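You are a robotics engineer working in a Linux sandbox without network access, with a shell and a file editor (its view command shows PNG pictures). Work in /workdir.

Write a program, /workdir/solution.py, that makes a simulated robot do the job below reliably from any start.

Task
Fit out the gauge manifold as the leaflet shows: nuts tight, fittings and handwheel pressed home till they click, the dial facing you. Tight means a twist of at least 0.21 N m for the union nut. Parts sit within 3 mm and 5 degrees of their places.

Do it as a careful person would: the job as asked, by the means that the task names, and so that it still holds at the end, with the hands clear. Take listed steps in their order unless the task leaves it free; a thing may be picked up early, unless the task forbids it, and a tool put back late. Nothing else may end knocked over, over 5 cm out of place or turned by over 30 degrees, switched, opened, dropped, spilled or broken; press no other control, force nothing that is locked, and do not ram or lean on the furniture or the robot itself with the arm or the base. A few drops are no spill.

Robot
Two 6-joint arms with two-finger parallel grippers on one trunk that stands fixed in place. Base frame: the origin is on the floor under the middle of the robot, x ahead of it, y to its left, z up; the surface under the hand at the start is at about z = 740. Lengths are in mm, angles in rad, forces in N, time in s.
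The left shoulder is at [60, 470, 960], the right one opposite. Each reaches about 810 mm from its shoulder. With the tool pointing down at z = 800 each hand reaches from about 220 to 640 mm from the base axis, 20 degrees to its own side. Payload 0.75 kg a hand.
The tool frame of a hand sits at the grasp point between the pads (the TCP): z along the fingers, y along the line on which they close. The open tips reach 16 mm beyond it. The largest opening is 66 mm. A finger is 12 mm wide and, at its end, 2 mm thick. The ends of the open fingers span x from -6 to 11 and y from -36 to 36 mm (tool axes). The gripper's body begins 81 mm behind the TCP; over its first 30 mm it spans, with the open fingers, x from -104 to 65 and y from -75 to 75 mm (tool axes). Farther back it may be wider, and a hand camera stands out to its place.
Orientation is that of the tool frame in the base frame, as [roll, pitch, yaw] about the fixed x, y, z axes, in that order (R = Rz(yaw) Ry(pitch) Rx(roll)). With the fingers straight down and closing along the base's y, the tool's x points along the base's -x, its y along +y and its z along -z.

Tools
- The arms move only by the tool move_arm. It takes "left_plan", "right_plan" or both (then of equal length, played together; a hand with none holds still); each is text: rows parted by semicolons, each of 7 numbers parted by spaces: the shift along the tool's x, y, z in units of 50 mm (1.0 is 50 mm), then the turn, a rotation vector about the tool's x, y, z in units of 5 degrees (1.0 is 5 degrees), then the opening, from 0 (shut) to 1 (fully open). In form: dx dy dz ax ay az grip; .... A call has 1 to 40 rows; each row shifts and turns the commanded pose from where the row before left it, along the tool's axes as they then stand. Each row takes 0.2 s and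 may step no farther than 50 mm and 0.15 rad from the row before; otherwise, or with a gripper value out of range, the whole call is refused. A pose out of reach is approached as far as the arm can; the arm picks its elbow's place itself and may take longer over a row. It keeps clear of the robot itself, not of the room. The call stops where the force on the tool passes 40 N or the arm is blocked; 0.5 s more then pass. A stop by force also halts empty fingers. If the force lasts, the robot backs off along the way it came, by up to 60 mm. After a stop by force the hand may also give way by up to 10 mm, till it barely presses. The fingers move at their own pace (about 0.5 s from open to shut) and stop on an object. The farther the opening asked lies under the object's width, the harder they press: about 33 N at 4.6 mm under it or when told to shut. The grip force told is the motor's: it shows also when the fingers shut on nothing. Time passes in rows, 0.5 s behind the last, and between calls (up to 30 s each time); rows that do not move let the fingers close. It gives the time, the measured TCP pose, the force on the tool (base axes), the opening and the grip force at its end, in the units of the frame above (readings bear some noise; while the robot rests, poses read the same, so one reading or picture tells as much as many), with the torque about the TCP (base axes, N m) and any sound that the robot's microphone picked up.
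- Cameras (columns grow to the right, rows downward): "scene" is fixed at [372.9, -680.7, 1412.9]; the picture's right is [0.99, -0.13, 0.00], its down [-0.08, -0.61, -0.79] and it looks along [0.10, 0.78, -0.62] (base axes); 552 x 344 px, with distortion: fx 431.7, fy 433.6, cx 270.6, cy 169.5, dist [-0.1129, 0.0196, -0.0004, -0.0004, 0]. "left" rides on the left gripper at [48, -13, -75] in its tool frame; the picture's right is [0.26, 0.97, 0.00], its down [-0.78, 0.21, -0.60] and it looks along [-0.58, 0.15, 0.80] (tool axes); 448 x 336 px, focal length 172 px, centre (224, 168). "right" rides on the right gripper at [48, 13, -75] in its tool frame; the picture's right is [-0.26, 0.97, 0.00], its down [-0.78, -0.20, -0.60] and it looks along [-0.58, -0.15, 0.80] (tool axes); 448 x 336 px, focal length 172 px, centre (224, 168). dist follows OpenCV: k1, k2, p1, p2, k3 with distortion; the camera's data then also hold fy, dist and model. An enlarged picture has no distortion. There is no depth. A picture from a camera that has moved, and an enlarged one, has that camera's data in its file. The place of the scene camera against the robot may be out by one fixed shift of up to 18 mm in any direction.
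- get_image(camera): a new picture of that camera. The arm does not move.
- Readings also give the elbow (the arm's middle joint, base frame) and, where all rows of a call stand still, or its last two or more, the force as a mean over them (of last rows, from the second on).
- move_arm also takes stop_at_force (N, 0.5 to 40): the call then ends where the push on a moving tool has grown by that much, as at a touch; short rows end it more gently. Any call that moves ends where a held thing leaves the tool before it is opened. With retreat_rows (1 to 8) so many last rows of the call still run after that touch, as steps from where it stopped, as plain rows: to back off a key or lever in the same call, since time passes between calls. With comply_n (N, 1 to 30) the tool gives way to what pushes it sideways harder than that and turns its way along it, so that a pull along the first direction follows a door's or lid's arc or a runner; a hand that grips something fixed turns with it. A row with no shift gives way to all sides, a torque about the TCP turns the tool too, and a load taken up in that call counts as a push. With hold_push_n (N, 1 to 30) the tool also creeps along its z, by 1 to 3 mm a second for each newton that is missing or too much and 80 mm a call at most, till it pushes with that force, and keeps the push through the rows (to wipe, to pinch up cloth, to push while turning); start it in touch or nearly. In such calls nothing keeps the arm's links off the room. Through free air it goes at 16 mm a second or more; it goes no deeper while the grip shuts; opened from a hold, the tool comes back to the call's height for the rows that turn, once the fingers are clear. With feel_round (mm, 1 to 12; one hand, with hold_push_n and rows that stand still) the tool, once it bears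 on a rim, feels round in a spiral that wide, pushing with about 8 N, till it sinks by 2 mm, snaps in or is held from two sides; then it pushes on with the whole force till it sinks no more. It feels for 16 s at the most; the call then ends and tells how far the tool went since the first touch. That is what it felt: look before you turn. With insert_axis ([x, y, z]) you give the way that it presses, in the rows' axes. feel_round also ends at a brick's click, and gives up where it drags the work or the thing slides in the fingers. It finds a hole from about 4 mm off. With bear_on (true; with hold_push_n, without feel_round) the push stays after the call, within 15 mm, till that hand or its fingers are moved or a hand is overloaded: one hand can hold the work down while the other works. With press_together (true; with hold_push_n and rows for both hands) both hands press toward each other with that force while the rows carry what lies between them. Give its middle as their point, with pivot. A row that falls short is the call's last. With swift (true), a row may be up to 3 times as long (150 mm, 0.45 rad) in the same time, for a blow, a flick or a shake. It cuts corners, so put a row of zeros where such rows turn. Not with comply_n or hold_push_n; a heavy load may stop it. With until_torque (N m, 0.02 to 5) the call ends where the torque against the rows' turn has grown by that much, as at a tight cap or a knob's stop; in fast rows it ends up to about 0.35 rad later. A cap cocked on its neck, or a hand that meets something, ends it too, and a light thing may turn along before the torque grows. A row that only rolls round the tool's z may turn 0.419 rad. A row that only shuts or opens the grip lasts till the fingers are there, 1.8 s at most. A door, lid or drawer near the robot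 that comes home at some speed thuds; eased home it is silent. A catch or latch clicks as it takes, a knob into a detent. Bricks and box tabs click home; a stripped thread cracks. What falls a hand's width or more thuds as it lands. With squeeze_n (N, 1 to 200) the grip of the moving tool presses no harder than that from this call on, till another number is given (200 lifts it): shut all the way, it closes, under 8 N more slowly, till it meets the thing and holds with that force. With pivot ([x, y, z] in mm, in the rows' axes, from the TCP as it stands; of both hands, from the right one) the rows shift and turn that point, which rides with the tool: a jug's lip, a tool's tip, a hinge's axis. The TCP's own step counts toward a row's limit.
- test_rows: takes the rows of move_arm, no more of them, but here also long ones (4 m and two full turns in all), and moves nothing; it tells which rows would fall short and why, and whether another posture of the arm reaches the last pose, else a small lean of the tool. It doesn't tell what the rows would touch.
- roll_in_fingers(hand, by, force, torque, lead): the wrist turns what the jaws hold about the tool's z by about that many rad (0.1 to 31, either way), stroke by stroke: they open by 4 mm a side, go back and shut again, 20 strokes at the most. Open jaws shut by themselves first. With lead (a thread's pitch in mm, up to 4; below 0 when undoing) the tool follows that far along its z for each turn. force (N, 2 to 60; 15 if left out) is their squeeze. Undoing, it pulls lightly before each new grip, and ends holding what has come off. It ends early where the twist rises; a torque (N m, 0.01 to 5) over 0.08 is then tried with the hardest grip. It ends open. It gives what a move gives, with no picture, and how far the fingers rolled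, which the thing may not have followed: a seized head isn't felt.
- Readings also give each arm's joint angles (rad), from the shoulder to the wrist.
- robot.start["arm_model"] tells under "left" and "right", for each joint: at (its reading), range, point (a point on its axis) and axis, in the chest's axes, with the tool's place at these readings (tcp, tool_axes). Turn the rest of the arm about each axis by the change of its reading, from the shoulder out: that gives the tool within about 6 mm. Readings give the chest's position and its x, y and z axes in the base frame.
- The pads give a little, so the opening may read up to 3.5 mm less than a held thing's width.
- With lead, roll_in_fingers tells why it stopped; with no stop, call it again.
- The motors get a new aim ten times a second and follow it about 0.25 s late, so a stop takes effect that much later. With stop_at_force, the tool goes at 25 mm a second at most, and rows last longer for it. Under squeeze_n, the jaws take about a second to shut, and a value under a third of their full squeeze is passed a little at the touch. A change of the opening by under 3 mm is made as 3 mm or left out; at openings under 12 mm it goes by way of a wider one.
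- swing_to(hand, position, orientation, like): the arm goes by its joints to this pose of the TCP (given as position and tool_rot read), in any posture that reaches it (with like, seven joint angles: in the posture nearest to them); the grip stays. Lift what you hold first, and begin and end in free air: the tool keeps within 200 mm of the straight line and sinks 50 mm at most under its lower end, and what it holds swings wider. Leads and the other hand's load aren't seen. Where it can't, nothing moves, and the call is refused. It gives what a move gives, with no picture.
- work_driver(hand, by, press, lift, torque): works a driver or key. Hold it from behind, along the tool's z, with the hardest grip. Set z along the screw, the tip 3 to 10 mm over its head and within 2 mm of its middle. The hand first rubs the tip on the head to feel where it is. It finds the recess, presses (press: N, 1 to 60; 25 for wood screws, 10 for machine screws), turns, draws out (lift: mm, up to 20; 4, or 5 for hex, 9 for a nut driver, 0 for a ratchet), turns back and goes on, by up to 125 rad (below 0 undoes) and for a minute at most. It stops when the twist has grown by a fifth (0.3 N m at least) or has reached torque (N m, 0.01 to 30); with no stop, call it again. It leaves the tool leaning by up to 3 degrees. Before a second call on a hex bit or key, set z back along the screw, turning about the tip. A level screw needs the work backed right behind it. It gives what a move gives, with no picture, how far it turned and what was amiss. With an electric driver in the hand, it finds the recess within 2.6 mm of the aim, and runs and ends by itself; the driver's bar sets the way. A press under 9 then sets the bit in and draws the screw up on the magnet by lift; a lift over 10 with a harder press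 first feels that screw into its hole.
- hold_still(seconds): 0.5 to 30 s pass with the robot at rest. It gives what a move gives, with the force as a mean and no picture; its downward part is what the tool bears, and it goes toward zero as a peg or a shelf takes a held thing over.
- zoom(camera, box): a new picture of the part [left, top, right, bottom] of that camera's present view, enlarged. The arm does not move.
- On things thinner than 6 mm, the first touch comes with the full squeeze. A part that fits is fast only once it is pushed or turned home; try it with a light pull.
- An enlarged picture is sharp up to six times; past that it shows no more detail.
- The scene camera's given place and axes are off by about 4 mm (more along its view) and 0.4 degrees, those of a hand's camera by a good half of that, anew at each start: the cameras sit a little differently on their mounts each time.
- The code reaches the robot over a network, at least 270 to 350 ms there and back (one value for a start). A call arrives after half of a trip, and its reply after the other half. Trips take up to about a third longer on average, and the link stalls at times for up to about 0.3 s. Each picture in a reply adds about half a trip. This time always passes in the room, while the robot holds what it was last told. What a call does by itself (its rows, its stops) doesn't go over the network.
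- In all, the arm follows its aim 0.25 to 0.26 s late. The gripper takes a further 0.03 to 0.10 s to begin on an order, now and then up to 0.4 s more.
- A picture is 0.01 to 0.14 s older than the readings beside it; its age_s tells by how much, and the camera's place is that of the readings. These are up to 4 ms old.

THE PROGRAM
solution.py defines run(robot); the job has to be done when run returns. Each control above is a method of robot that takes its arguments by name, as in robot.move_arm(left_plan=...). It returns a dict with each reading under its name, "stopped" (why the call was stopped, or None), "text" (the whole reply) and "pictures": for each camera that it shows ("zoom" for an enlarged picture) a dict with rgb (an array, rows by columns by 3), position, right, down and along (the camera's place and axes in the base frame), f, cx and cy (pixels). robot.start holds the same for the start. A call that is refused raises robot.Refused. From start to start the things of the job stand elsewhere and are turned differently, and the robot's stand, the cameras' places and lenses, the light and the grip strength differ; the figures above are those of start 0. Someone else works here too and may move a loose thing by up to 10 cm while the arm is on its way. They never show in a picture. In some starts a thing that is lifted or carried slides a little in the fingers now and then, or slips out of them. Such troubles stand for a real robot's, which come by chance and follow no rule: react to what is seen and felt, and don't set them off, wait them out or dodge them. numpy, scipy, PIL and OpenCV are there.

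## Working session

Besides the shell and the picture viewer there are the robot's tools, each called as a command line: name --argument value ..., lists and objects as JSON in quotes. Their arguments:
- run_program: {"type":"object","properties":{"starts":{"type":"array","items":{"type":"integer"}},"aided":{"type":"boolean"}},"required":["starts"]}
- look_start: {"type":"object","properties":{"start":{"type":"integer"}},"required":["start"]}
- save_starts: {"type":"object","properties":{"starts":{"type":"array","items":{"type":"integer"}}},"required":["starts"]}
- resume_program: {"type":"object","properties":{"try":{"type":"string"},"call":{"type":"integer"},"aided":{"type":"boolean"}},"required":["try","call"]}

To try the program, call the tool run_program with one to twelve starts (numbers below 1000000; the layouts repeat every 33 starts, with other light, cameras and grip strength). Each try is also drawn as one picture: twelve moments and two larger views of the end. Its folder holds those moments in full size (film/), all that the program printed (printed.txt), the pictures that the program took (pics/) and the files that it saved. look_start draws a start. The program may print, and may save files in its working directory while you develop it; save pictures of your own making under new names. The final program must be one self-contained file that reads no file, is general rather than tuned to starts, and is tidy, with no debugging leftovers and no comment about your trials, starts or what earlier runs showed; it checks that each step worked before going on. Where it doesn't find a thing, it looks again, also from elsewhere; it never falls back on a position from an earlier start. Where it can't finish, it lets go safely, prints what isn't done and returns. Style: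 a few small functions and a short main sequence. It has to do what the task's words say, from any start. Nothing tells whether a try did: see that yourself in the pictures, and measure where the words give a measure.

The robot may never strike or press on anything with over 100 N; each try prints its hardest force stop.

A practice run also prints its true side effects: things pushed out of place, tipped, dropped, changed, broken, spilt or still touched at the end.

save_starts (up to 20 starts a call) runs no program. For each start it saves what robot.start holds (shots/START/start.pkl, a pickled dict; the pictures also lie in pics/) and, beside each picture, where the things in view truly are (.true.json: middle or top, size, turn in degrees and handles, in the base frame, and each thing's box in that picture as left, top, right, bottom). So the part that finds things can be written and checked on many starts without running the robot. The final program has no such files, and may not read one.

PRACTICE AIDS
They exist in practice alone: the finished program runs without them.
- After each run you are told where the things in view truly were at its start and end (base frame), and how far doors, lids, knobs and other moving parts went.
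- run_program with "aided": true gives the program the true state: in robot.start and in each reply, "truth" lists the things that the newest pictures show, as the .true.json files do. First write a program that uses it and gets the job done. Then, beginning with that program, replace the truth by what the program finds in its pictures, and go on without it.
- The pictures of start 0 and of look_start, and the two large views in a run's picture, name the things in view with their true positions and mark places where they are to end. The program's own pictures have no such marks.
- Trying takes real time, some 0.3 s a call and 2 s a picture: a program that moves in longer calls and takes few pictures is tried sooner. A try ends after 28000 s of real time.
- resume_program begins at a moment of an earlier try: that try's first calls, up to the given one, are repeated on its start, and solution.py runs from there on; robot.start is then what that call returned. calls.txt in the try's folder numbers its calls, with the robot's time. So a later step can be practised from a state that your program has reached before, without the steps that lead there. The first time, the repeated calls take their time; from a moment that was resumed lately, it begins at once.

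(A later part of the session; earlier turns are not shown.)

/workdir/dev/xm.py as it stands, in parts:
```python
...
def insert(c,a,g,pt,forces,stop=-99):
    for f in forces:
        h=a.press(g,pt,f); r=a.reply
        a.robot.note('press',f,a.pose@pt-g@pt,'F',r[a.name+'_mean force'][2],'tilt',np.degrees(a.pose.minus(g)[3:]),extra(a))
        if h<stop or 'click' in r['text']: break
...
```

View /workdir/runs/040_start25/film.png

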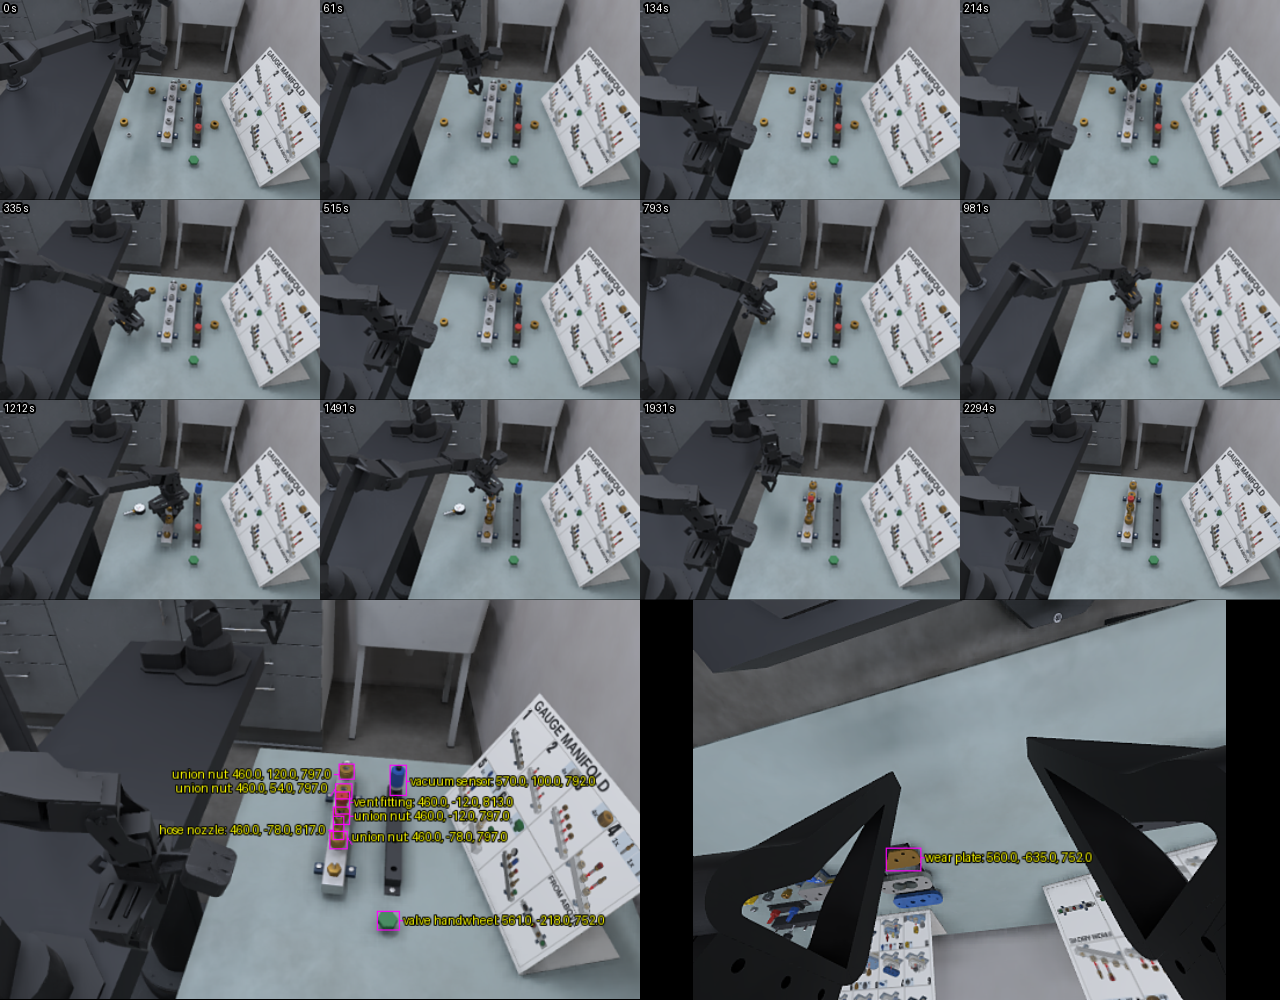

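```bash
cd /workdir; md5sum solution.py; ls runs/040_start25 | head; cat runs/040_start25/printed.txt; awk '{print}' runs/040_start25/calls.txt | awk 'NR%1==0' | tail -330 | awk '{printf "%s | ", $0} END {print ""}' | cut -c1-14000
```

```text
f346e93227eed1cc613605f019af3d58  solution.py
calls.txt
film
film.png
pics
printed.txt
solution.py
Stopped: no dial was found. Not done: dial, sensor, handwheel
948 1616.8 s move_arm | 949 1618.0 s move_arm | 950 1619.5 s move_arm | 951 1620.7 s move_arm | 952 1622.0 s move_arm | 953 1623.2 s move_arm | 954 1624.5 s move_arm | 955 1625.7 s move_arm | 956 1627.0 s move_arm | 957 1628.2 s move_arm | 958 1629.4 s move_arm | 959 1630.7 s move_arm | 960 1631.9 s move_arm | 961 1633.1 s move_arm | 962 1634.8 s move_arm | 963 1635.1 s get_image | 964 1635.6 s zoom | 965 1638.0 s move_arm | 966 1639.2 s move_arm | 967 1640.5 s move_arm | 968 1641.7 s move_arm | 969 1642.9 s move_arm | 970 1644.1 s move_arm | 971 1645.4 s move_arm | 972 1646.6 s move_arm | 973 1647.9 s move_arm | 974 1649.1 s move_arm | 975 1650.4 s move_arm | 976 1651.6 s move_arm | 977 1653.2 s move_arm | 978 1653.6 s get_image | 979 1654.2 s zoom | 980 1658.6 s move_arm | 981 1659.0 s zoom | 982 1661.7 s move_arm | 983 1662.0 s get_image | 984 1662.5 s zoom | 985 1664.3 s move_arm | 986 1665.6 s move_arm | 987 1667.2 s move_arm | 988 1668.5 s move_arm | 989 1669.7 s move_arm | 990 1671.0 s move_arm | 991 1672.2 s move_arm | 992 1673.5 s move_arm | 993 1674.8 s move_arm | 994 1676.0 s move_arm | 995 1677.2 s move_arm | 996 1678.5 s move_arm | 997 1680.0 s move_arm | 998 1681.2 s move_arm | 999 1682.4 s move_arm | 1000 1683.7 s move_arm | 1001 1684.9 s move_arm | 1002 1686.2 s move_arm | 1003 1687.6 s move_arm | 1004 1688.0 s get_image | 1005 1688.5 s zoom | 1006 1690.6 s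 move_arm | 1007 1691.9 s move_arm | 1008 1693.2 s move_arm | 1009 1694.4 s move_arm | 1010 1695.6 s move_arm | 1011 1696.9 s move_arm | 1012 1698.1 s move_arm | 1013 1699.3 s move_arm | 1014 1700.5 s move_arm | 1015 1701.8 s move_arm | 1016 1703.1 s move_arm | 1017 1704.4 s move_arm | 1018 1705.6 s move_arm | 1019 1706.8 s move_arm | 1020 1708.1 s move_arm | 1021 1709.5 s move_arm | 1022 1709.8 s get_image | 1023 1710.4 s zoom | 1024 1712.6 s move_arm | 1025 1713.9 s move_arm | 1026 1715.1 s move_arm | 1027 1716.4 s move_arm | 1028 1717.6 s move_arm | 1029 1718.9 s move_arm | 1030 1720.3 s move_arm | 1031 1721.5 s move_arm | 1032 1722.8 s move_arm | 1033 1724.0 s move_arm | 1034 1725.3 s move_arm | 1035 1726.5 s move_arm | 1036 1727.8 s move_arm | 1037 1729.0 s move_arm | 1038 1730.2 s move_arm | 1039 1731.4 s move_arm | 1040 1733.1 s move_arm | 1041 1733.4 s get_image | 1042 1733.9 s zoom | 1043 1735.7 s move_arm | 1044 1737.0 s move_arm | 1045 1738.2 s move_arm | 1046 1739.5 s move_arm | 1047 1740.7 s move_arm | 1048 1741.9 s move_arm | 1049 1743.2 s move_arm | 1050 1744.4 s move_arm | 1051 1745.6 s move_arm | 1052 1746.8 s move_arm | 1053 1748.1 s move_arm | 1054 1749.6 s move_arm | 1055 1749.9 s get_image | 1056 1750.5 s zoom | 1057 1752.8 s move_arm | 1058 1754.0 s move_arm | 1059 1755.2 s move_arm | 1060 1756.5 s move_arm | 1061 1757.7 s move_arm | 1062 1759.0 s move_arm | 1063 1760.3 s move_arm | 1064 1761.5 s move_arm | 1065 1762.8 s move_arm | 1066 1764.2 s move_arm | 1067 1765.4 s move_arm | 1068 1766.7 s move_arm | 1069 1767.9 s move_arm | 1070 1769.1 s move_arm | 1071 1770.4 s move_arm | 1072 1771.8 s move_arm | 1073 1772.2 s get_image | 1074 1772.7 s zoom | 1075 1776.6 s move_arm | 1076 1777.8 s move_arm | 1077 1779.1 s move_arm | 1078 1780.4 s move_arm | 1079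 1781.6 s move_arm | 1080 1782.9 s move_arm | 1081 1784.2 s move_arm | 1082 1785.4 s move_arm | 1083 1786.6 s move_arm | 1084 1787.8 s move_arm | 1085 1789.1 s move_arm | 1086 1790.3 s move_arm | 1087 1792.5 s move_arm | 1088 1792.8 s get_image | 1089 1793.4 s zoom | 1090 1797.7 s move_arm | 1091 1798.9 s move_arm | 1092 1800.2 s move_arm | 1093 1801.5 s move_arm | 1094 1803.1 s move_arm | 1095 1803.5 s zoom | 1096 1808.2 s move_arm | 1097 1808.5 s get_image | 1098 1809.1 s zoom | 1099 1814.2 s move_arm | 1100 1814.5 s zoom | 1101 1819.2 s swing_to | 1102 1822.8 s move_arm | 1103 1823.1 s get_image | 1104 1823.7 s zoom | 1105 1828.5 s move_arm | 1106 1829.8 s move_arm | 1107 1831.0 s move_arm | 1108 1832.2 s move_arm | 1109 1833.4 s move_arm | 1110 1834.7 s move_arm | 1111 1836.0 s move_arm | 1112 1837.2 s move_arm | 1113 1838.5 s move_arm | 1114 1839.7 s move_arm | 1115 1841.1 s move_arm | 1116 1841.5 s get_image | 1117 1842.0 s zoom | 1118 1846.5 s move_arm | 1119 1847.8 s move_arm | 1120 1849.0 s move_arm | 1121 1850.3 s move_arm | 1122 1851.5 s move_arm | 1123 1852.8 s move_arm | 1124 1854.0 s move_arm | 1125 1855.4 s move_arm | 1126 1856.7 s move_arm | 1127 1858.0 s move_arm | 1128 1859.2 s move_arm | 1129 1860.5 s move_arm | 1130 1861.7 s move_arm | 1131 1863.1 s move_arm | 1132 1863.5 s get_image | 1133 1864.0 s zoom | 1134 1868.3 s move_arm | 1135 1869.6 s move_arm | 1136 1870.9 s move_arm | 1137 1872.2 s move_arm | 1138 1873.5 s move_arm | 1139 1874.7 s move_arm | 1140 1875.9 s move_arm | 1141 1877.2 s move_arm | 1142 1878.6 s move_arm | 1143 1879.0 s get_image | 1144 1879.5 s zoom | 1145 1883.1 s move_arm | 1146 1884.4 s move_arm | 1147 1885.6 s move_arm | 1148 1886.9 s move_arm | 1149 1888.2 s move_arm | 1150 1889.6 s move_arm | 1151 1890.8 s move_arm | 1152 1892.0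 s move_arm | 1153 1893.3 s move_arm | 1154 1894.7 s move_arm | 1155 1895.0 s get_image | 1156 1895.5 s zoom | 1157 1899.1 s move_arm | 1158 1900.3 s move_arm | 1159 1901.6 s move_arm | 1160 1902.9 s move_arm | 1161 1904.1 s move_arm | 1162 1905.5 s move_arm | 1163 1905.9 s get_image | 1164 1906.4 s zoom | 1165 1908.6 s move_arm | 1166 1909.9 s move_arm | 1167 1911.1 s move_arm | 1168 1912.4 s move_arm | 1169 1913.7 s move_arm | 1170 1914.9 s move_arm | 1171 1916.3 s move_arm | 1172 1918.0 s move_arm | 1173 1919.3 s move_arm | 1174 1920.7 s move_arm | 1175 1929.2 s move_arm | 1176 1930.5 s move_arm | 1177 1932.6 s move_arm | 1178 1933.0 s get_image | 1179 1933.5 s zoom | 1180 1937.8 s move_arm | 1181 1939.3 s move_arm | 1182 1940.7 s move_arm | 1183 1941.0 s get_image | 1184 1941.6 s zoom | 1185 1943.8 s move_arm | 1186 1945.0 s move_arm | 1187 1945.4 s get_image | 1188 1946.0 s zoom | 1189 1948.1 s swing_to | 1190 1950.8 s move_arm | 1191 1951.1 s get_image | 1192 1951.6 s zoom | 1193 1953.1 s zoom | 1194 1954.5 s zoom | 1195 1974.1 s move_arm | 1196 1974.4 s get_image | 1197 1974.9 s zoom | 1198 1976.0 s zoom | 1199 1980.9 s move_arm | 1200 1981.2 s get_image | 1201 1981.8 s zoom | 1202 1986.5 s move_arm | 1203 1986.9 s get_image | 1204 1987.5 s zoom | 1205 1991.5 s move_arm | 1206 1991.8 s get_image | 1207 1992.3 s zoom | 1208 1993.5 s zoom | 1209 1994.8 s zoom | 1210 2012.0 s move_arm | 1211 2012.4 s get_image | 1212 2012.9 s zoom | 1213 2014.5 s zoom | 1214 2019.2 s move_arm | 1215 2019.5 s get_image | 1216 2020.1 s zoom | 1217 2021.5 s zoom | 1218 2038.9 s move_arm | 1219 2042.7 s move_arm | 1220 2044.6 s move_arm | 1221 2046.0 s move_arm | 1222 2046.3 s get_image | 1223 2046.9 s zoom | 1224 2048.0 s zoom | 1225 2052.2 s move_arm | 1226 2052.5 s get_image | 1227 2055.9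 s move_arm | 1228 2056.3 s get_image | 1229 2056.8 s zoom | 1230 2057.8 s zoom | 1231 2061.8 s move_arm | 1232 2062.1 s get_image | 1233 2065.8 s move_arm | 1234 2066.2 s get_image | 1235 2066.7 s zoom | 1236 2068.0 s zoom | 1237 2072.9 s move_arm | 1238 2073.3 s get_image | 1239 2073.8 s zoom | 1240 2075.0 s zoom | 1241 2091.6 s move_arm | 1242 2092.0 s get_image | 1243 2092.6 s zoom | 1244 2093.7 s zoom | 1245 2107.2 s zoom | 1246 2123.6 s move_arm | 1247 2123.9 s get_image | 1248 2124.4 s zoom | 1249 2125.6 s zoom | 1250 2145.9 s move_arm | 1251 2146.2 s get_image | 1252 2146.7 s zoom | 1253 2148.0 s zoom | 1254 2162.6 s move_arm | 1255 2163.0 s get_image | 1256 2163.6 s zoom | 1257 2169.7 s move_arm | 1258 2176.2 s move_arm | 1259 2176.5 s get_image | 1260 2177.0 s zoom | 1261 2178.3 s zoom | 1262 2179.5 s zoom | 1263 2194.7 s zoom | 1264 2207.0 s move_arm | 1265 2207.4 s get_image | 1266 2208.0 s zoom | 1267 2209.0 s zoom | 1268 2210.3 s zoom | 1269 2225.4 s zoom | 1270 2244.8 s move_arm | 1271 2251.3 s move_arm | 1272 2251.7 s get_image | 1273 2252.3 s zoom | 1274 2253.4 s zoom | 1275 2264.8 s zoom | 1276 2276.0 s zoom | 1277 2293.5 s move_arm | 
```

```bash
cd /workdir/dev; wc -l src/*
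```

```text
  278 src/10_geometry.py
  252 src/20_vision.py
  199 src/25_parts.py
  310 src/30_arm.py
  210 src/40_cell.py
  337 src/45_plan.py
  263 src/50_moves.py
   66 src/60_main.py
 1915 total
```

```bash
cd /workdir; awk '{printf "%s %s %s | ", $1,$2,$4} END {print ""}' runs/040_start25/calls.txt | tr '|' '\n' | grep -v move_arm | awk '$2>1380 && $2<1700' | awk '{printf "%s %s %s | ", $1,$2,$3} END {print ""}'; ls runs/040_start25/pics | head -8; ls runs/040_start25/pics | tail -4
```

```text
792 1396.8 get_image | 814 1424.8 get_image | 815 1425.3 zoom | 819 1432.9 get_image | 820 1433.4 zoom | 845 1465.5 zoom | 847 1469.4 get_image | 848 1470.0 zoom | 888 1520.8 get_image | 889 1521.3 zoom | 894 1540.0 get_image | 895 1540.5 zoom | 902 1550.9 zoom | 904 1558.5 get_image | 905 1559.1 zoom | 917 1574.8 get_image | 918 1575.4 zoom | 946 1612.6 get_image | 947 1613.1 zoom | 963 1635.1 get_image | 964 1635.6 zoom | 978 1653.6 get_image | 979 1654.2 zoom | 981 1659.0 zoom | 983 1662.0 get_image | 984 1662.5 zoom | 1004 1688.0 get_image | 1005 1688.5 zoom | 
000_left.json
000_left.png
000_right.json
000_right.png
000_scene.json
000_scene.png
001_zoom.json
001_zoom.png
980_left.json
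980_left.png
981_zoom.json
981_zoom.png
```

```bash
cd /workdir/dev; cat src/50_moves.py src/60_main.py
```

```text
# ---------------------------------------------------------------- handling

THREAD_PITCH, TIGHT_NUT_Z = 1.5, 47.7


def matched(kind, pose, onto):
    """The pose `onto` of a part, spun about its axis to be most like `pose` unless its facing matters."""
    return onto if kind == "dial" else Pose(onto.p, turn(np.cross(pose.R[:, 2], onto.R[:, 2])) @ pose.R)


def take_hold(cell, carry):
    """Look at the part from just over it, then grip it."""
    arm, part, planned = carry.arm, carry.part, carry.part.pose
    way, top = way_out(carry.pick), (planned @ hull_points(part.kind))[:, 2].max()
    over = carry.pick.shifted(way * np.clip(top + 10 - (carry.pick @ PAD)[2], 16, 32))
    cell.travel(arm, over, opening_for(part.kind))
    if not cell.inspect(arm, part):
        cell.lose(part)
        raise Upset(f"the {part.kind} is not where it was")
    goal = matched(part.kind, planned, part.pose) @ planned.inv() @ carry.pick
    if np.linalg.norm(goal.p - carry.pick.p) > 5:
        raise Upset(f"the {part.kind} has shifted")
    if arm.opening != opening_for(part.kind):
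        cell.travel(arm, over, opening_for(part.kind))
        arm.sight(arm.picture(), cell.solids())
    goal = Pose(goal.p, carry.pick.R) if depth_in_hole(part) else goal
    miss = arm.lower(goal, PAD, 0.8, way)
    if miss[2] > 1.8:
        miss = arm.lower(goal, PAD, 0.8, way)
    if np.hypot(*miss[:2]) > 4 or miss[2] < -5:
        raise Upset(f"the fingers did not get round the {part.kind}")
    arm.grip(0)
    (width, middle, _), grasp = GRIPS[part.kind], arm.pose.inv() @ part.pose
    by_its_ends = part.kind != "dial" and abs(grasp.R[1, 2]) > 0.9
    if abs(arm.width + 1.5 - (2 * middle if by_its_ends else width)) > 5:
        cell.lose(part)
        raise Upset(f"the fingers did not close on the {part.kind}")
    arm.held, arm.grasp = part, grasp.shifted(vec(0, -1, 0) * (grasp @ (UP * middle)))


def lift(arm):
    arm.held.pose = arm.pose @ arm.grasp
    if depth := depth_in_hole(arm.held):
        draw_out(arm, depth)
    arm.go(arm.pose.shifted(UP * 12), step=6)
    arm.look_in_hand()


def depth_in_hole(part):
    """How deep a fitting's stem stands in the rack or in a port."""
    rim = 25 if abs(part.foot[0] - RACK_X) < 8 else 66 if abs(part.foot[0]) < 8 else 0
    return max(0, rim - part.foot[2]) if part.kind in SLOTS and part.standing else 0


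def draw_out(arm, depth):
    """Lift the held fitting out of its hole in short steps, pulling a little harder where it binds."""
    foot = (arm.pose @ arm.grasp).p
    point = arm.pose.inv() @ (arm.pose @ arm.grasp @ (UP * GRIPS[arm.held.kind][1]))
    start, pull, height = arm.pose.shifted((foot - arm.pose @ point) * [1, 1, 0]), 0.0, 0.0
    for _ in range(40):
        before, height = height, arm.press(start, point, -pull, -4.0)
        pull = pull + 1.5 if height - before < 1.5 else pull / 2
        if height > depth + 2:
            return
        if pull > 12:
            break
    release(arm)
    raise Upset("a fitting is stuck in its hole")


def aim(arm, place, seat):
    """The tool's pose, near the planned one, that has the held part on its seat."""
    return matched(arm.held.kind, place @ arm.grasp, seat.pose) @ arm.grasp.inv()


def push_home(arm, goal, point, seat, limit):
    """Push a part down, gently till it has entered, then harder as it sticks; tell whether it got home."""
    force, height, clicks = 0.0, seat.entry + 2, arm.clicks
    with suppress(Upset):
        for _ in range(80):
            before, height = height, arm.press(goal, point, force, 1.0 if height > seat.entry - 3 else 2.5)
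            gently = height > seat.entry - 1.2 or height < 1 and not seat.clicks
            most = min(limit, 3 if height > seat.entry - 0.4 else 8 if gently else limit)
            stuck, drift = before - height < 0.4, np.hypot(*(arm.pose @ point - goal @ point)[:2])
            if arm.clicks > clicks or height < -2.5 or stuck and force >= most or drift > 3.5 + 2 * seat.clicks:
                break
            force = min(max(most, force), force + stuck * max(1.0, force / 5))
    arm.ease()
    return height < 3.5 and (arm.clicks > clicks or force >= FIRM_PUSH) if seat.clicks else height < 2


def seat_held(arm, goal, seat):
    """Push the held part in and let go if it will stay there; tell whether it got home, or None if it is still held."""
    part, home = arm.held, push_home(arm, goal, arm.grasp.p, seat, seat.force)
    *drift, height = arm.pose @ arm.grasp.p - goal @ arm.grasp.p
    if np.hypot(*drift) > 7 or not home and height > 0.62 * seat.entry:
        return None
    release(arm)
    part.pose = matched(part.kind, part.pose, seat.pose).shifted(UP * max(0, height) * (not home))
    return home


def put(cell, arm, place, seat, doubt):
    """Bring the held part to its seat, trying up to `doubt` mm around it, and let go; tell whether it got home."""
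    cell.travel(arm, aim(arm, place, seat).shifted(UP * (seat.entry + 14)))
    for nudge in [0, 0, *ring(0, doubt, 6)[[0, 3, 1, 4, 2, 5]]]:
        arm.sight(arm.picture(), cell.solids())
        seen = arm.look_in_hand()
        goal = aim(arm, place, seat).shifted(nudge)
        if seat.entry and not seen or np.linalg.norm(goal.minus(arm.pose)[3:]) > 0.2:
            raise Upset(f"the {arm.held.kind} has turned in the fingers")
        miss = arm.lower(goal.shifted(UP * (seat.entry + 2)), arm.grasp.p, 0.5 if seat.entry else 3) * [1, 1, 0]
        if (np.linalg.norm(miss) < 2.2 or not seat.entry) and (home := seat_held(arm, goal, seat)) is not None:
            return home
        arm.go(goal.shifted(UP * (seat.entry + 10) - miss), step=4)
    raise Upset(f"the {arm.held.kind} does not go in")


def press_on(cell, part, seat):
    """Press a part that stands in its seat home with the shut fingertips; tell whether it got there."""
    arm, goal = plan_press(cell, part, seat)
    high = part.foot[2] - seat.pose.p[2]
    cell.travel(arm, goal.shifted(UP * (high + 16)), opening_for("ferrule"))
    arm.sight(arm.picture(), cell.solids())
    arm.grip(0)
    arm.lower(goal.shifted(UP * (high + 2.5)), FINGER_EDGE, 0.7)
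    home = push_home(arm, goal, FINGER_EDGE, seat, FIRM_PUSH)
    arm.go(goal.shifted(UP * (high + 16)), step=6)
    arm.grip(opening_for(part.kind))
    part.pose = part.pose.shifted(-UP * high * home)
    return home


def release(arm):
    part, arm.held = arm.held, None
    part.pose = arm.pose @ arm.grasp
    arm.grip(opening_for(part.kind))
    arm.go(arm.pose.shifted(way_out(arm.pose) * 22), step=8)


def astray(part, seat):
    """How far a part is shifted or raised (mm) and turned (degrees) from its seat."""
    off = matched(part.kind, part.pose, seat.pose).minus(part.pose)
    return np.r_[off[:2], min(off[2], 0), np.degrees(off[3:])]


def entered(part, seat):
    """Whether a part stands well down in its seat."""
    off = part.foot - seat.pose.p
    return part.standing and np.hypot(*off[:2]) < 2.5 and off[2] < 0.7 * seat.entry


def deliver(cell, arm, place, seat):
    """Lift the held part and put it on its seat, beginning anew after an upset as long as it is held."""
    for attempt in (1, 2, 3):
        try:
            lift(arm)
            return put(cell, arm, place, seat, attempt * (0.9 if arm.held.kind == "ferrule" else 1.5))
        except Upset:
            if attempt == 3 or not arm.holding:
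                raise


def carry_out(cell, carry):
    """Do one carry; tell whether the part was then seen to sit on its seat."""
    arm, part, seat = carry.arm, carry.part, carry.seat
    take_hold(cell, carry)
    home = seat_held(arm, aim(arm, arm.pose, seat), seat) if entered(part, seat) else None
    if home is None:
        home = deliver(cell, arm, carry.place, seat)
    if (seat.clicks and not home and cell.inspect(arm, part)
            and entered(part, seat) and abs(astray(part, seat)[5]) < 2.5):
        home = press_on(cell, part, seat)
    if not cell.inspect(cell.active, part):
        cell.lose(part)
        return False
    return home and (np.linalg.norm(astray(part, seat).reshape(2, 3), axis=1) < [2.8, 4.5]).all()


def lay_aside(cell, arm, anyhow):
    """Put the held part down on the bench or back in the rack; if it won't go so, then just as it is held."""
    part, hold, R = arm.held, row_of([arm.grasp.inv()]), (arm.pose @ arm.grasp).R
    seats = [] if anyhow else [seat for stations in way_stations(cell, part, None) for seat in stations]
    if part.kind in SLOTS and not anyhow:
        seats.append(Seat(in_slot(part.kind), 21, 5))
    lowest = (hull_points(part.kind) @ R[2]).min()
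    seats += [Seat(Pose(spot - R @ middle_of(part.kind) * [1, 1, 0] - UP * lowest, R))
              for spot in free_spots(cell, part)]
    for seat in seats:
        poses = spun(part.kind, seat.pose, hold)[0]
        _, place = best_spin(arm, part.kind, poses, strain(arm, poses), cell.obstacles(), COSTLY)
        if place:
            return deliver(cell, arm, place, seat)
    raise Failed(f"there is no place to put the {part.kind} down")


def recover(cell):
    """After an upset, free the working hand and raise it."""
    arm = cell.active
    arm.jolted = True
    for attempt in range(3):
        with suppress(Upset):
            if arm.held and not arm.holding:
                arm.held.pose = arm.pose @ arm.grasp
                cell.lose(arm.held)
                arm.held = None
            if arm.held:
                lay_aside(cell, arm, anyhow=attempt > 0)
            arm.grip(max(arm.opening, arm.width + 2 * FINGER_GAP * (arm.opening == 0)))
            arm.go(arm.within_reach(arm.pose.shifted(way_out(arm.pose) * np.clip(110 - arm.pose.p[2], 0, 40))), step=10)
            return
    raise Failed("the hand could not be freed")


def is_tight(twists):
    """Whether the twist has peaked, or has stayed high while the pads slid round the nut."""
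    return sum(twist > 0.38 for twist in twists[-10:]) >= 2 or sum(twist > 0.25 for twist in twists[-16:]) >= 10


def turn_stroke(arm, nut, span, twists):
    """Turn the gripped nut by up to `span` degrees and tell how far; near its seat go by steps and note the twist."""
    start, angle = arm.pose, 0.0

    def joints_at(degrees):
        return arm.joints_for(start.swung(nut.foot, -np.radians(degrees)).shifted(-UP * THREAD_PITCH * degrees / 360))

    if nut.foot[2] - THREAD_PITCH * span / 360 > TIGHT_NUT_Z + 0.7:
        path = [joints_at(degrees) for degrees in np.linspace(0, span, int(span / 7) + 2)[1:]]
        arm.drive(path, push=3, until_torque=0.3)
        return np.degrees(-arm.pose.minus(start)[5]) % 360
    while angle < span - 2 and arm.width > GRIPS["nut"][0] - 3.3 and not is_tight(twists):
        angle = min(angle + (4 if max(twists[-3:], default=0) > 0.2 else 13), span)
        arm.drive([joints_at(angle)], push=3)
        twists.append(arm.twist)
    return angle


def screw(cell, nut):
    """Screw a nut down, stroke by stroke, till the wrist feels that it is tight; tell whether it then sits low."""
    arm, hold, first, last = plan_strokes(cell, nut)
    spin, turned, twists = (first + last) / 2, 0.0, []
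    cell.travel(arm, (upright(nut.foot, spin) @ hold).shifted(UP * 22), opening_for("nut"))
    arm.sight(arm.picture(), cell.solids())
    arm.lower(upright(nut.foot, spin) @ hold, PAD, 1.5)
    while not is_tight(twists):
        if turned > 1600:
            raise Failed("a nut does not come tight")
        spins = np.linspace(spin, first, 2 + int(np.degrees(abs(first - spin)) / 7))[1:]
        arm.drive([arm.joints_for(upright(nut.foot, spin) @ hold) for spin in spins])
        arm.settle(upright(nut.foot, first) @ hold, PAD, 1.2)
        arm.grip(0)
        if abs(arm.width + 1.5 - GRIPS["nut"][0]) > 3:
            raise Upset("the fingers did not close on the nut")
        angle = turn_stroke(arm, nut, np.degrees(first - last), twists)
        spin, turned = first - np.radians(angle), turned + angle
        nut.foot[2] = max(TIGHT_NUT_Z, nut.foot[2] - THREAD_PITCH * angle / 360)
        arm.ease()
        arm.grip(opening_for("nut"))
    arm.go(arm.pose.shifted(UP * 22), step=8)
    seen = Part("nut", upright(nut.foot))
    return cell.inspect(arm, seen) and seen.foot[2] < TIGHT_NUT_Z + 2


# ---------------------------------------------------------------- the job

STEPS = ([(kind, port) for kind in ("ferrule", "nut") for port in PORTS]
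         + [(kind, None) for kind in ("hose", "vent", "dial", "sensor", "handwheel")])


def persist(cell, attempt, what, tries=14):
    """Repeat an attempt until it succeeds, recovering from upsets."""
    for _ in range(tries):
        try:
            if result := attempt():
                return result
        except Upset:
            recover(cell)
    raise Failed(f"{what} did not succeed")


def advance(cell, kind, seat):
    """Do the next carry toward filling a seat; give the part once it sits there."""
    if cell.lost or not cell.spare(kind):
        cell.search()
    if not cell.spare(kind):
        raise Failed(f"no {kind} was found")
    carry = plan_rescue(cell, kind, seat) or plan_next(cell, kind, seat)
    carry.arm.shunned += [carry.pick, carry.place]
    if carry_out(cell, carry):
        carry.arm.shunned.clear()
        if carry.seat is seat:
            carry.part.pose, carry.part.fitted = upright(seat.pose.p), True
            return carry.part


def do_step(cell, kind, port):
    seat = seat_for(kind, port)
    part = persist(cell, lambda: advance(cell, kind, seat), f"fitting the {kind}")
    if kind == "nut":
        persist(cell, lambda: screw(cell, part), "tightening a nut", 3)


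def withdraw(cell):
    """Let go of whatever is held and take the hands clear."""
    arm = cell.active
    for attempt in range(3 if arm else 0):
        with suppress(Failed, cell.robot.Refused):
            if arm.held or attempt:
                recover(cell)
            cell.travel(arm, cell.parked(arm))
            return


def run(robot):
    cell, steps = Cell(robot), list(STEPS)
    try:
        cell.find_manifold()
        for arm in cell.arms:
            cell.calibrate(arm)
        cell.search()
        while steps:
            do_step(cell, *steps[0])
            steps.pop(0)
    except (Failed, robot.Refused) as reason:
        undone = ", ".join(f"{kind} ({port} port)" if port else kind for kind, port in steps)
        print(f"Stopped: {reason}. Not done: {undone}")
    withdraw(cell)
```

```bash
cd /workdir/dev; cat > /tmp/m.py <<'E'
import sys, glob, cv2, numpy as np
sys.path.insert(0,'/workdir/dev')
run=sys.argv[1]; ns=[int(x) for x in sys.argv[2].split(',')]; cols=int(sys.argv[3])
ims=[]
for n in ns:
    f=glob.glob(f'/workdir/runs/{run}/pics/{n:03d}_*.png')[0]
    im=cv2.imread(f); s=448/im.shape[1]; im=cv2.resize(im,(448,int(im.shape[0]*s)))
    c=np.zeros((336,448,3),np.uint8); h=min(336,im.shape[0]); c[:h]=im[:h]
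    cv2.putText(c,f.split('/')[-1],(5,18),0,0.6,(0,0,255),2); ims.append(c)
while len(ims)%cols: ims.append(np.zeros_like(ims[0]))
cv2.imwrite('/tmp/a.png',np.vstack([np.hstack(ims[i:i+cols]) for i in range(0,len(ims),cols)]))
E
python3 /tmp/m.py 040_start25 847,888,894,902,904,917,946,963,978,981,983,1004 4; sed -n 845,950p ../runs/040_start25/calls.txt | awk '{printf "%s %s %s | ", $1,$2,substr($4,1,4)}'
```

```text
845 1465.5 zoom | 846 1469.1 move | 847 1469.4 get_ | 848 1470.0 zoom | 849 1471.9 move | 850 1473.4 move | 851 1474.6 move | 852 1475.9 move | 853 1477.1 move | 854 1478.3 move | 855 1479.6 move | 856 1480.9 move | 857 1482.2 move | 858 1483.4 move | 859 1484.6 move | 860 1485.8 move | 861 1487.1 move | 862 1488.4 move | 863 1489.6 move | 864 1490.8 move | 865 1492.1 move | 866 1493.3 move | 867 1494.5 move | 868 1496.0 move | 869 1497.2 move | 870 1498.5 move | 871 1499.7 move | 872 1500.9 move | 873 1502.1 move | 874 1503.4 move | 875 1504.6 move | 876 1505.9 move | 877 1507.2 move | 878 1508.4 move | 879 1509.7 move | 880 1511.0 move | 881 1512.2 move | 882 1513.5 move | 883 1514.7 move | 884 1516.0 move | 885 1517.3 move | 886 1518.7 move | 887 1520.5 move | 888 1520.8 get_ | 889 1521.3 zoom | 890 1528.2 move | 891 1535.2 move | 892 1538.0 move | 893 1539.7 move | 894 1540.0 get_ | 895 1540.5 zoom | 896 1543.0 move | 897 1544.2 move | 898 1545.6 move | 899 1546.9 move | 900 1548.8 move | 901 1550.5 move | 902 1550.9 zoom | 903 1558.2 move | 904 1558.5 get_ | 905 1559.1 zoom | 906 1561.6 move | 907 1562.9 move | 908 1564.1 move | 909 1565.3 move | 910 1566.6 move | 911 1567.8 move | 912 1569.0 move | 913 1570.3 move | 914 1571.6 move | 915 1572.8 move | 916 1574.4 move | 917 1574.8 get_ | 918 1575.4 zoom | 919 1579.2 move | 920 1580.5 move | 921 1581.8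 move | 922 1583.0 move | 923 1584.3 move | 924 1585.5 move | 925 1586.9 move | 926 1588.2 move | 927 1589.4 move | 928 1590.7 move | 929 1591.9 move | 930 1593.2 move | 931 1594.4 move | 932 1595.6 move | 933 1596.8 move | 934 1598.1 move | 935 1599.3 move | 936 1600.5 move | 937 1601.8 move | 938 1603.1 move | 939 1604.3 move | 940 1605.6 move | 941 1606.9 move | 942 1608.1 move | 943 1609.4 move | 944 1610.6 move | 945 1612.3 move | 946 1612.6 get_ | 947 1613.1 zoom | 948 1616.8 move | 949 1618.0 move | 950 1619.5 move | Traceback (most recent call last):
  File "/tmp/m.py", line 6, in <module>
    f=glob.glob(f'/workdir/runs/{run}/pics/{n:03d}_*.png')[0]
      ~~~~~~~~~~~~~~~~~~~~~~~~~~~~~~~~~~~~~~~~~~~~~~~~~~~~^^^
IndexError: list index out of range
```

View /tmp/a.png

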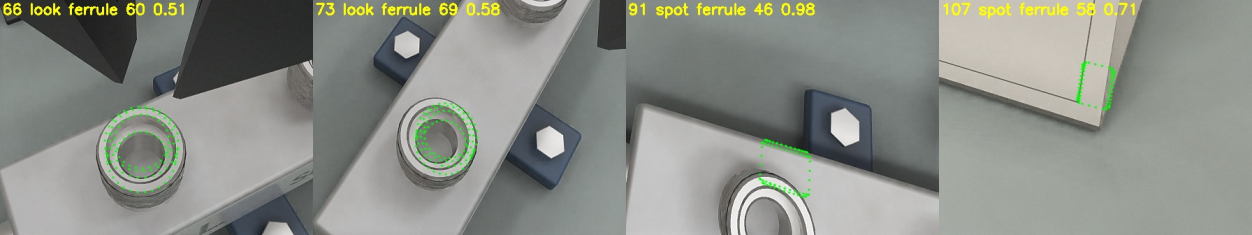

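```bash
cd /workdir; ls runs/040_start25/pics/*.png | xargs -n1 basename | sort -n | tr '\n' ' '; cat runs/040_start25/pics/980_left.json
```

```text
000_left.png 000_right.png 000_scene.png 001_zoom.png 003_zoom.png 009_left.png 010_left.png 012_left.png 015_left.png 017_left.png 020_left.png 026_right.png 027_right.png 029_right.png 032_right.png 035_right.png 037_right.png 038_right.png 039_zoom.png 040_zoom.png 042_zoom.png 043_zoom.png 046_right.png 048_zoom.png 049_zoom.png 052_right.png 053_zoom.png 054_zoom.png 057_right.png 058_zoom.png 059_zoom.png 060_zoom.png 068_left.png 069_zoom.png 074_left.png 075_zoom.png 079_left.png 080_zoom.png 081_zoom.png 087_left.png 088_zoom.png 095_zoom.png 098_left.png 099_zoom.png 128_left.png 129_zoom.png 132_left.png 133_zoom.png 138_zoom.png 141_left.png 142_zoom.png 166_left.png 167_zoom.png 173_right.png 174_zoom.png 188_zoom.png 191_right.png 192_zoom.png 219_right.png 220_zoom.png 222_right.png 223_zoom.png 232_zoom.png 234_right.png 235_zoom.png 264_right.png 265_zoom.png 271_left.png 272_zoom.png 279_zoom.png 281_left.png 282_zoom.png 300_left.png 301_zoom.png 303_left.png 371_left.png 372_zoom.png 374_left.png 375_zoom.png 383_zoom.png 385_left.png 386_zoom.png 406_left.png 407_zoom.png 409_left.png 486_left.png 487_zoom.png 492_right.png 493_zoom.png 502_zoom.png 505_right.png 506_zoom.png 526_right.png 527_zoom.png 529_right.png 612_right.png 613_zoom.png 618_left.png 619_zoom.png 650_zoom.png 652_left.png 653_zoom.png 667_left.png 668_zoom.png 672_right.png 673_zoom.png 683_zoom.png 685_right.png 686_zoom.png 705_right.png 706_zoom.png 708_right.png 777_right.png 778_zoom.png 783_left.png 784_zoom.png 809_zoom.png 811_left.png 812_zoom.png 846_left.png 847_zoom.png 852_right.png 875_right.png 876_zoom.png 880_right.png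 881_zoom.png 906_zoom.png 908_right.png 909_zoom.png 950_right.png 951_zoom.png 956_left.png 957_zoom.png 964_zoom.png 966_left.png 967_zoom.png 980_left.png 981_zoom.png 1009_left.png 1010_zoom.png 1026_left.png 1027_zoom.png 1042_left.png 1043_zoom.png 1045_zoom.png 1047_left.png 1048_zoom.png 1068_left.png 1069_zoom.png 1086_left.png 1087_zoom.png 1105_left.png 1106_zoom.png 1120_left.png 1121_zoom.png 1138_left.png 1139_zoom.png 1153_left.png 1154_zoom.png 1160_zoom.png 1162_left.png 1163_zoom.png 1165_zoom.png 1168_left.png 1169_zoom.png 1182_left.png 1183_zoom.png 1198_left.png 1199_zoom.png 1209_left.png 1210_zoom.png 1221_left.png 1222_zoom.png 1229_left.png 1230_zoom.png 1245_left.png 1246_zoom.png 1250_left.png 1251_zoom.png 1254_left.png 1255_zoom.png 1258_left.png 1259_zoom.png 1260_zoom.png 1261_zoom.png 1263_left.png 1264_zoom.png 1265_zoom.png 1267_left.png 1268_zoom.png 1270_left.png 1271_zoom.png 1273_left.png 1274_zoom.png 1275_zoom.png 1276_zoom.png 1278_left.png 1279_zoom.png 1280_zoom.png 1282_left.png 1283_zoom.png 1284_zoom.png 1290_right.png 1291_zoom.png 1292_zoom.png 1294_right.png 1296_right.png 1297_zoom.png 1298_zoom.png 1300_right.png 1302_right.png 1303_zoom.png 1304_zoom.png 1306_right.png 1307_zoom.png 1308_zoom.png 1310_right.png 1311_zoom.png 1312_zoom.png 1313_zoom.png 1315_right.png 1316_zoom.png 1317_zoom.png 1319_right.png 1320_zoom.png 1322_zoom.png 1324_right.png 1325_zoom.png 1328_left.png 1329_zoom.png 1330_zoom.png 1331_zoom.png 1332_zoom.png 1334_left.png 1335_zoom.png 1336_zoom.png 1337_zoom.png 1338_zoom.png 1341_right.png 1342_zoom.png 1343_zoom.png 1344_zoom.png 1346_zoom.png {"position": [448.8, 142.6, 979.6], "right": [0.2094, -0.9181, 0.3366], "down": [-0.9756, -0.1728, 0.1356], "along": [-0.0663, -0.3568, -0.9319], "f":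 171.6, "cx": 224.0, "cy": 168.0, "age_s": 0.036}
```

```bash
cd /workdir/dev; python3 /tmp/m.py 040_start25 956,957,964,966,980,981,1009,1026,1042,1043,1045,1047,1068,1086,1105,1120 4 && cp /tmp/a.png /tmp/b.png;  python3 /tmp/m.py 040_start25 1138,1153,1154,1160,1162,1165,1168,1182,1198,1209,1221,1229,1245,1250,1254,1258 4
```

```text
(no output)
```

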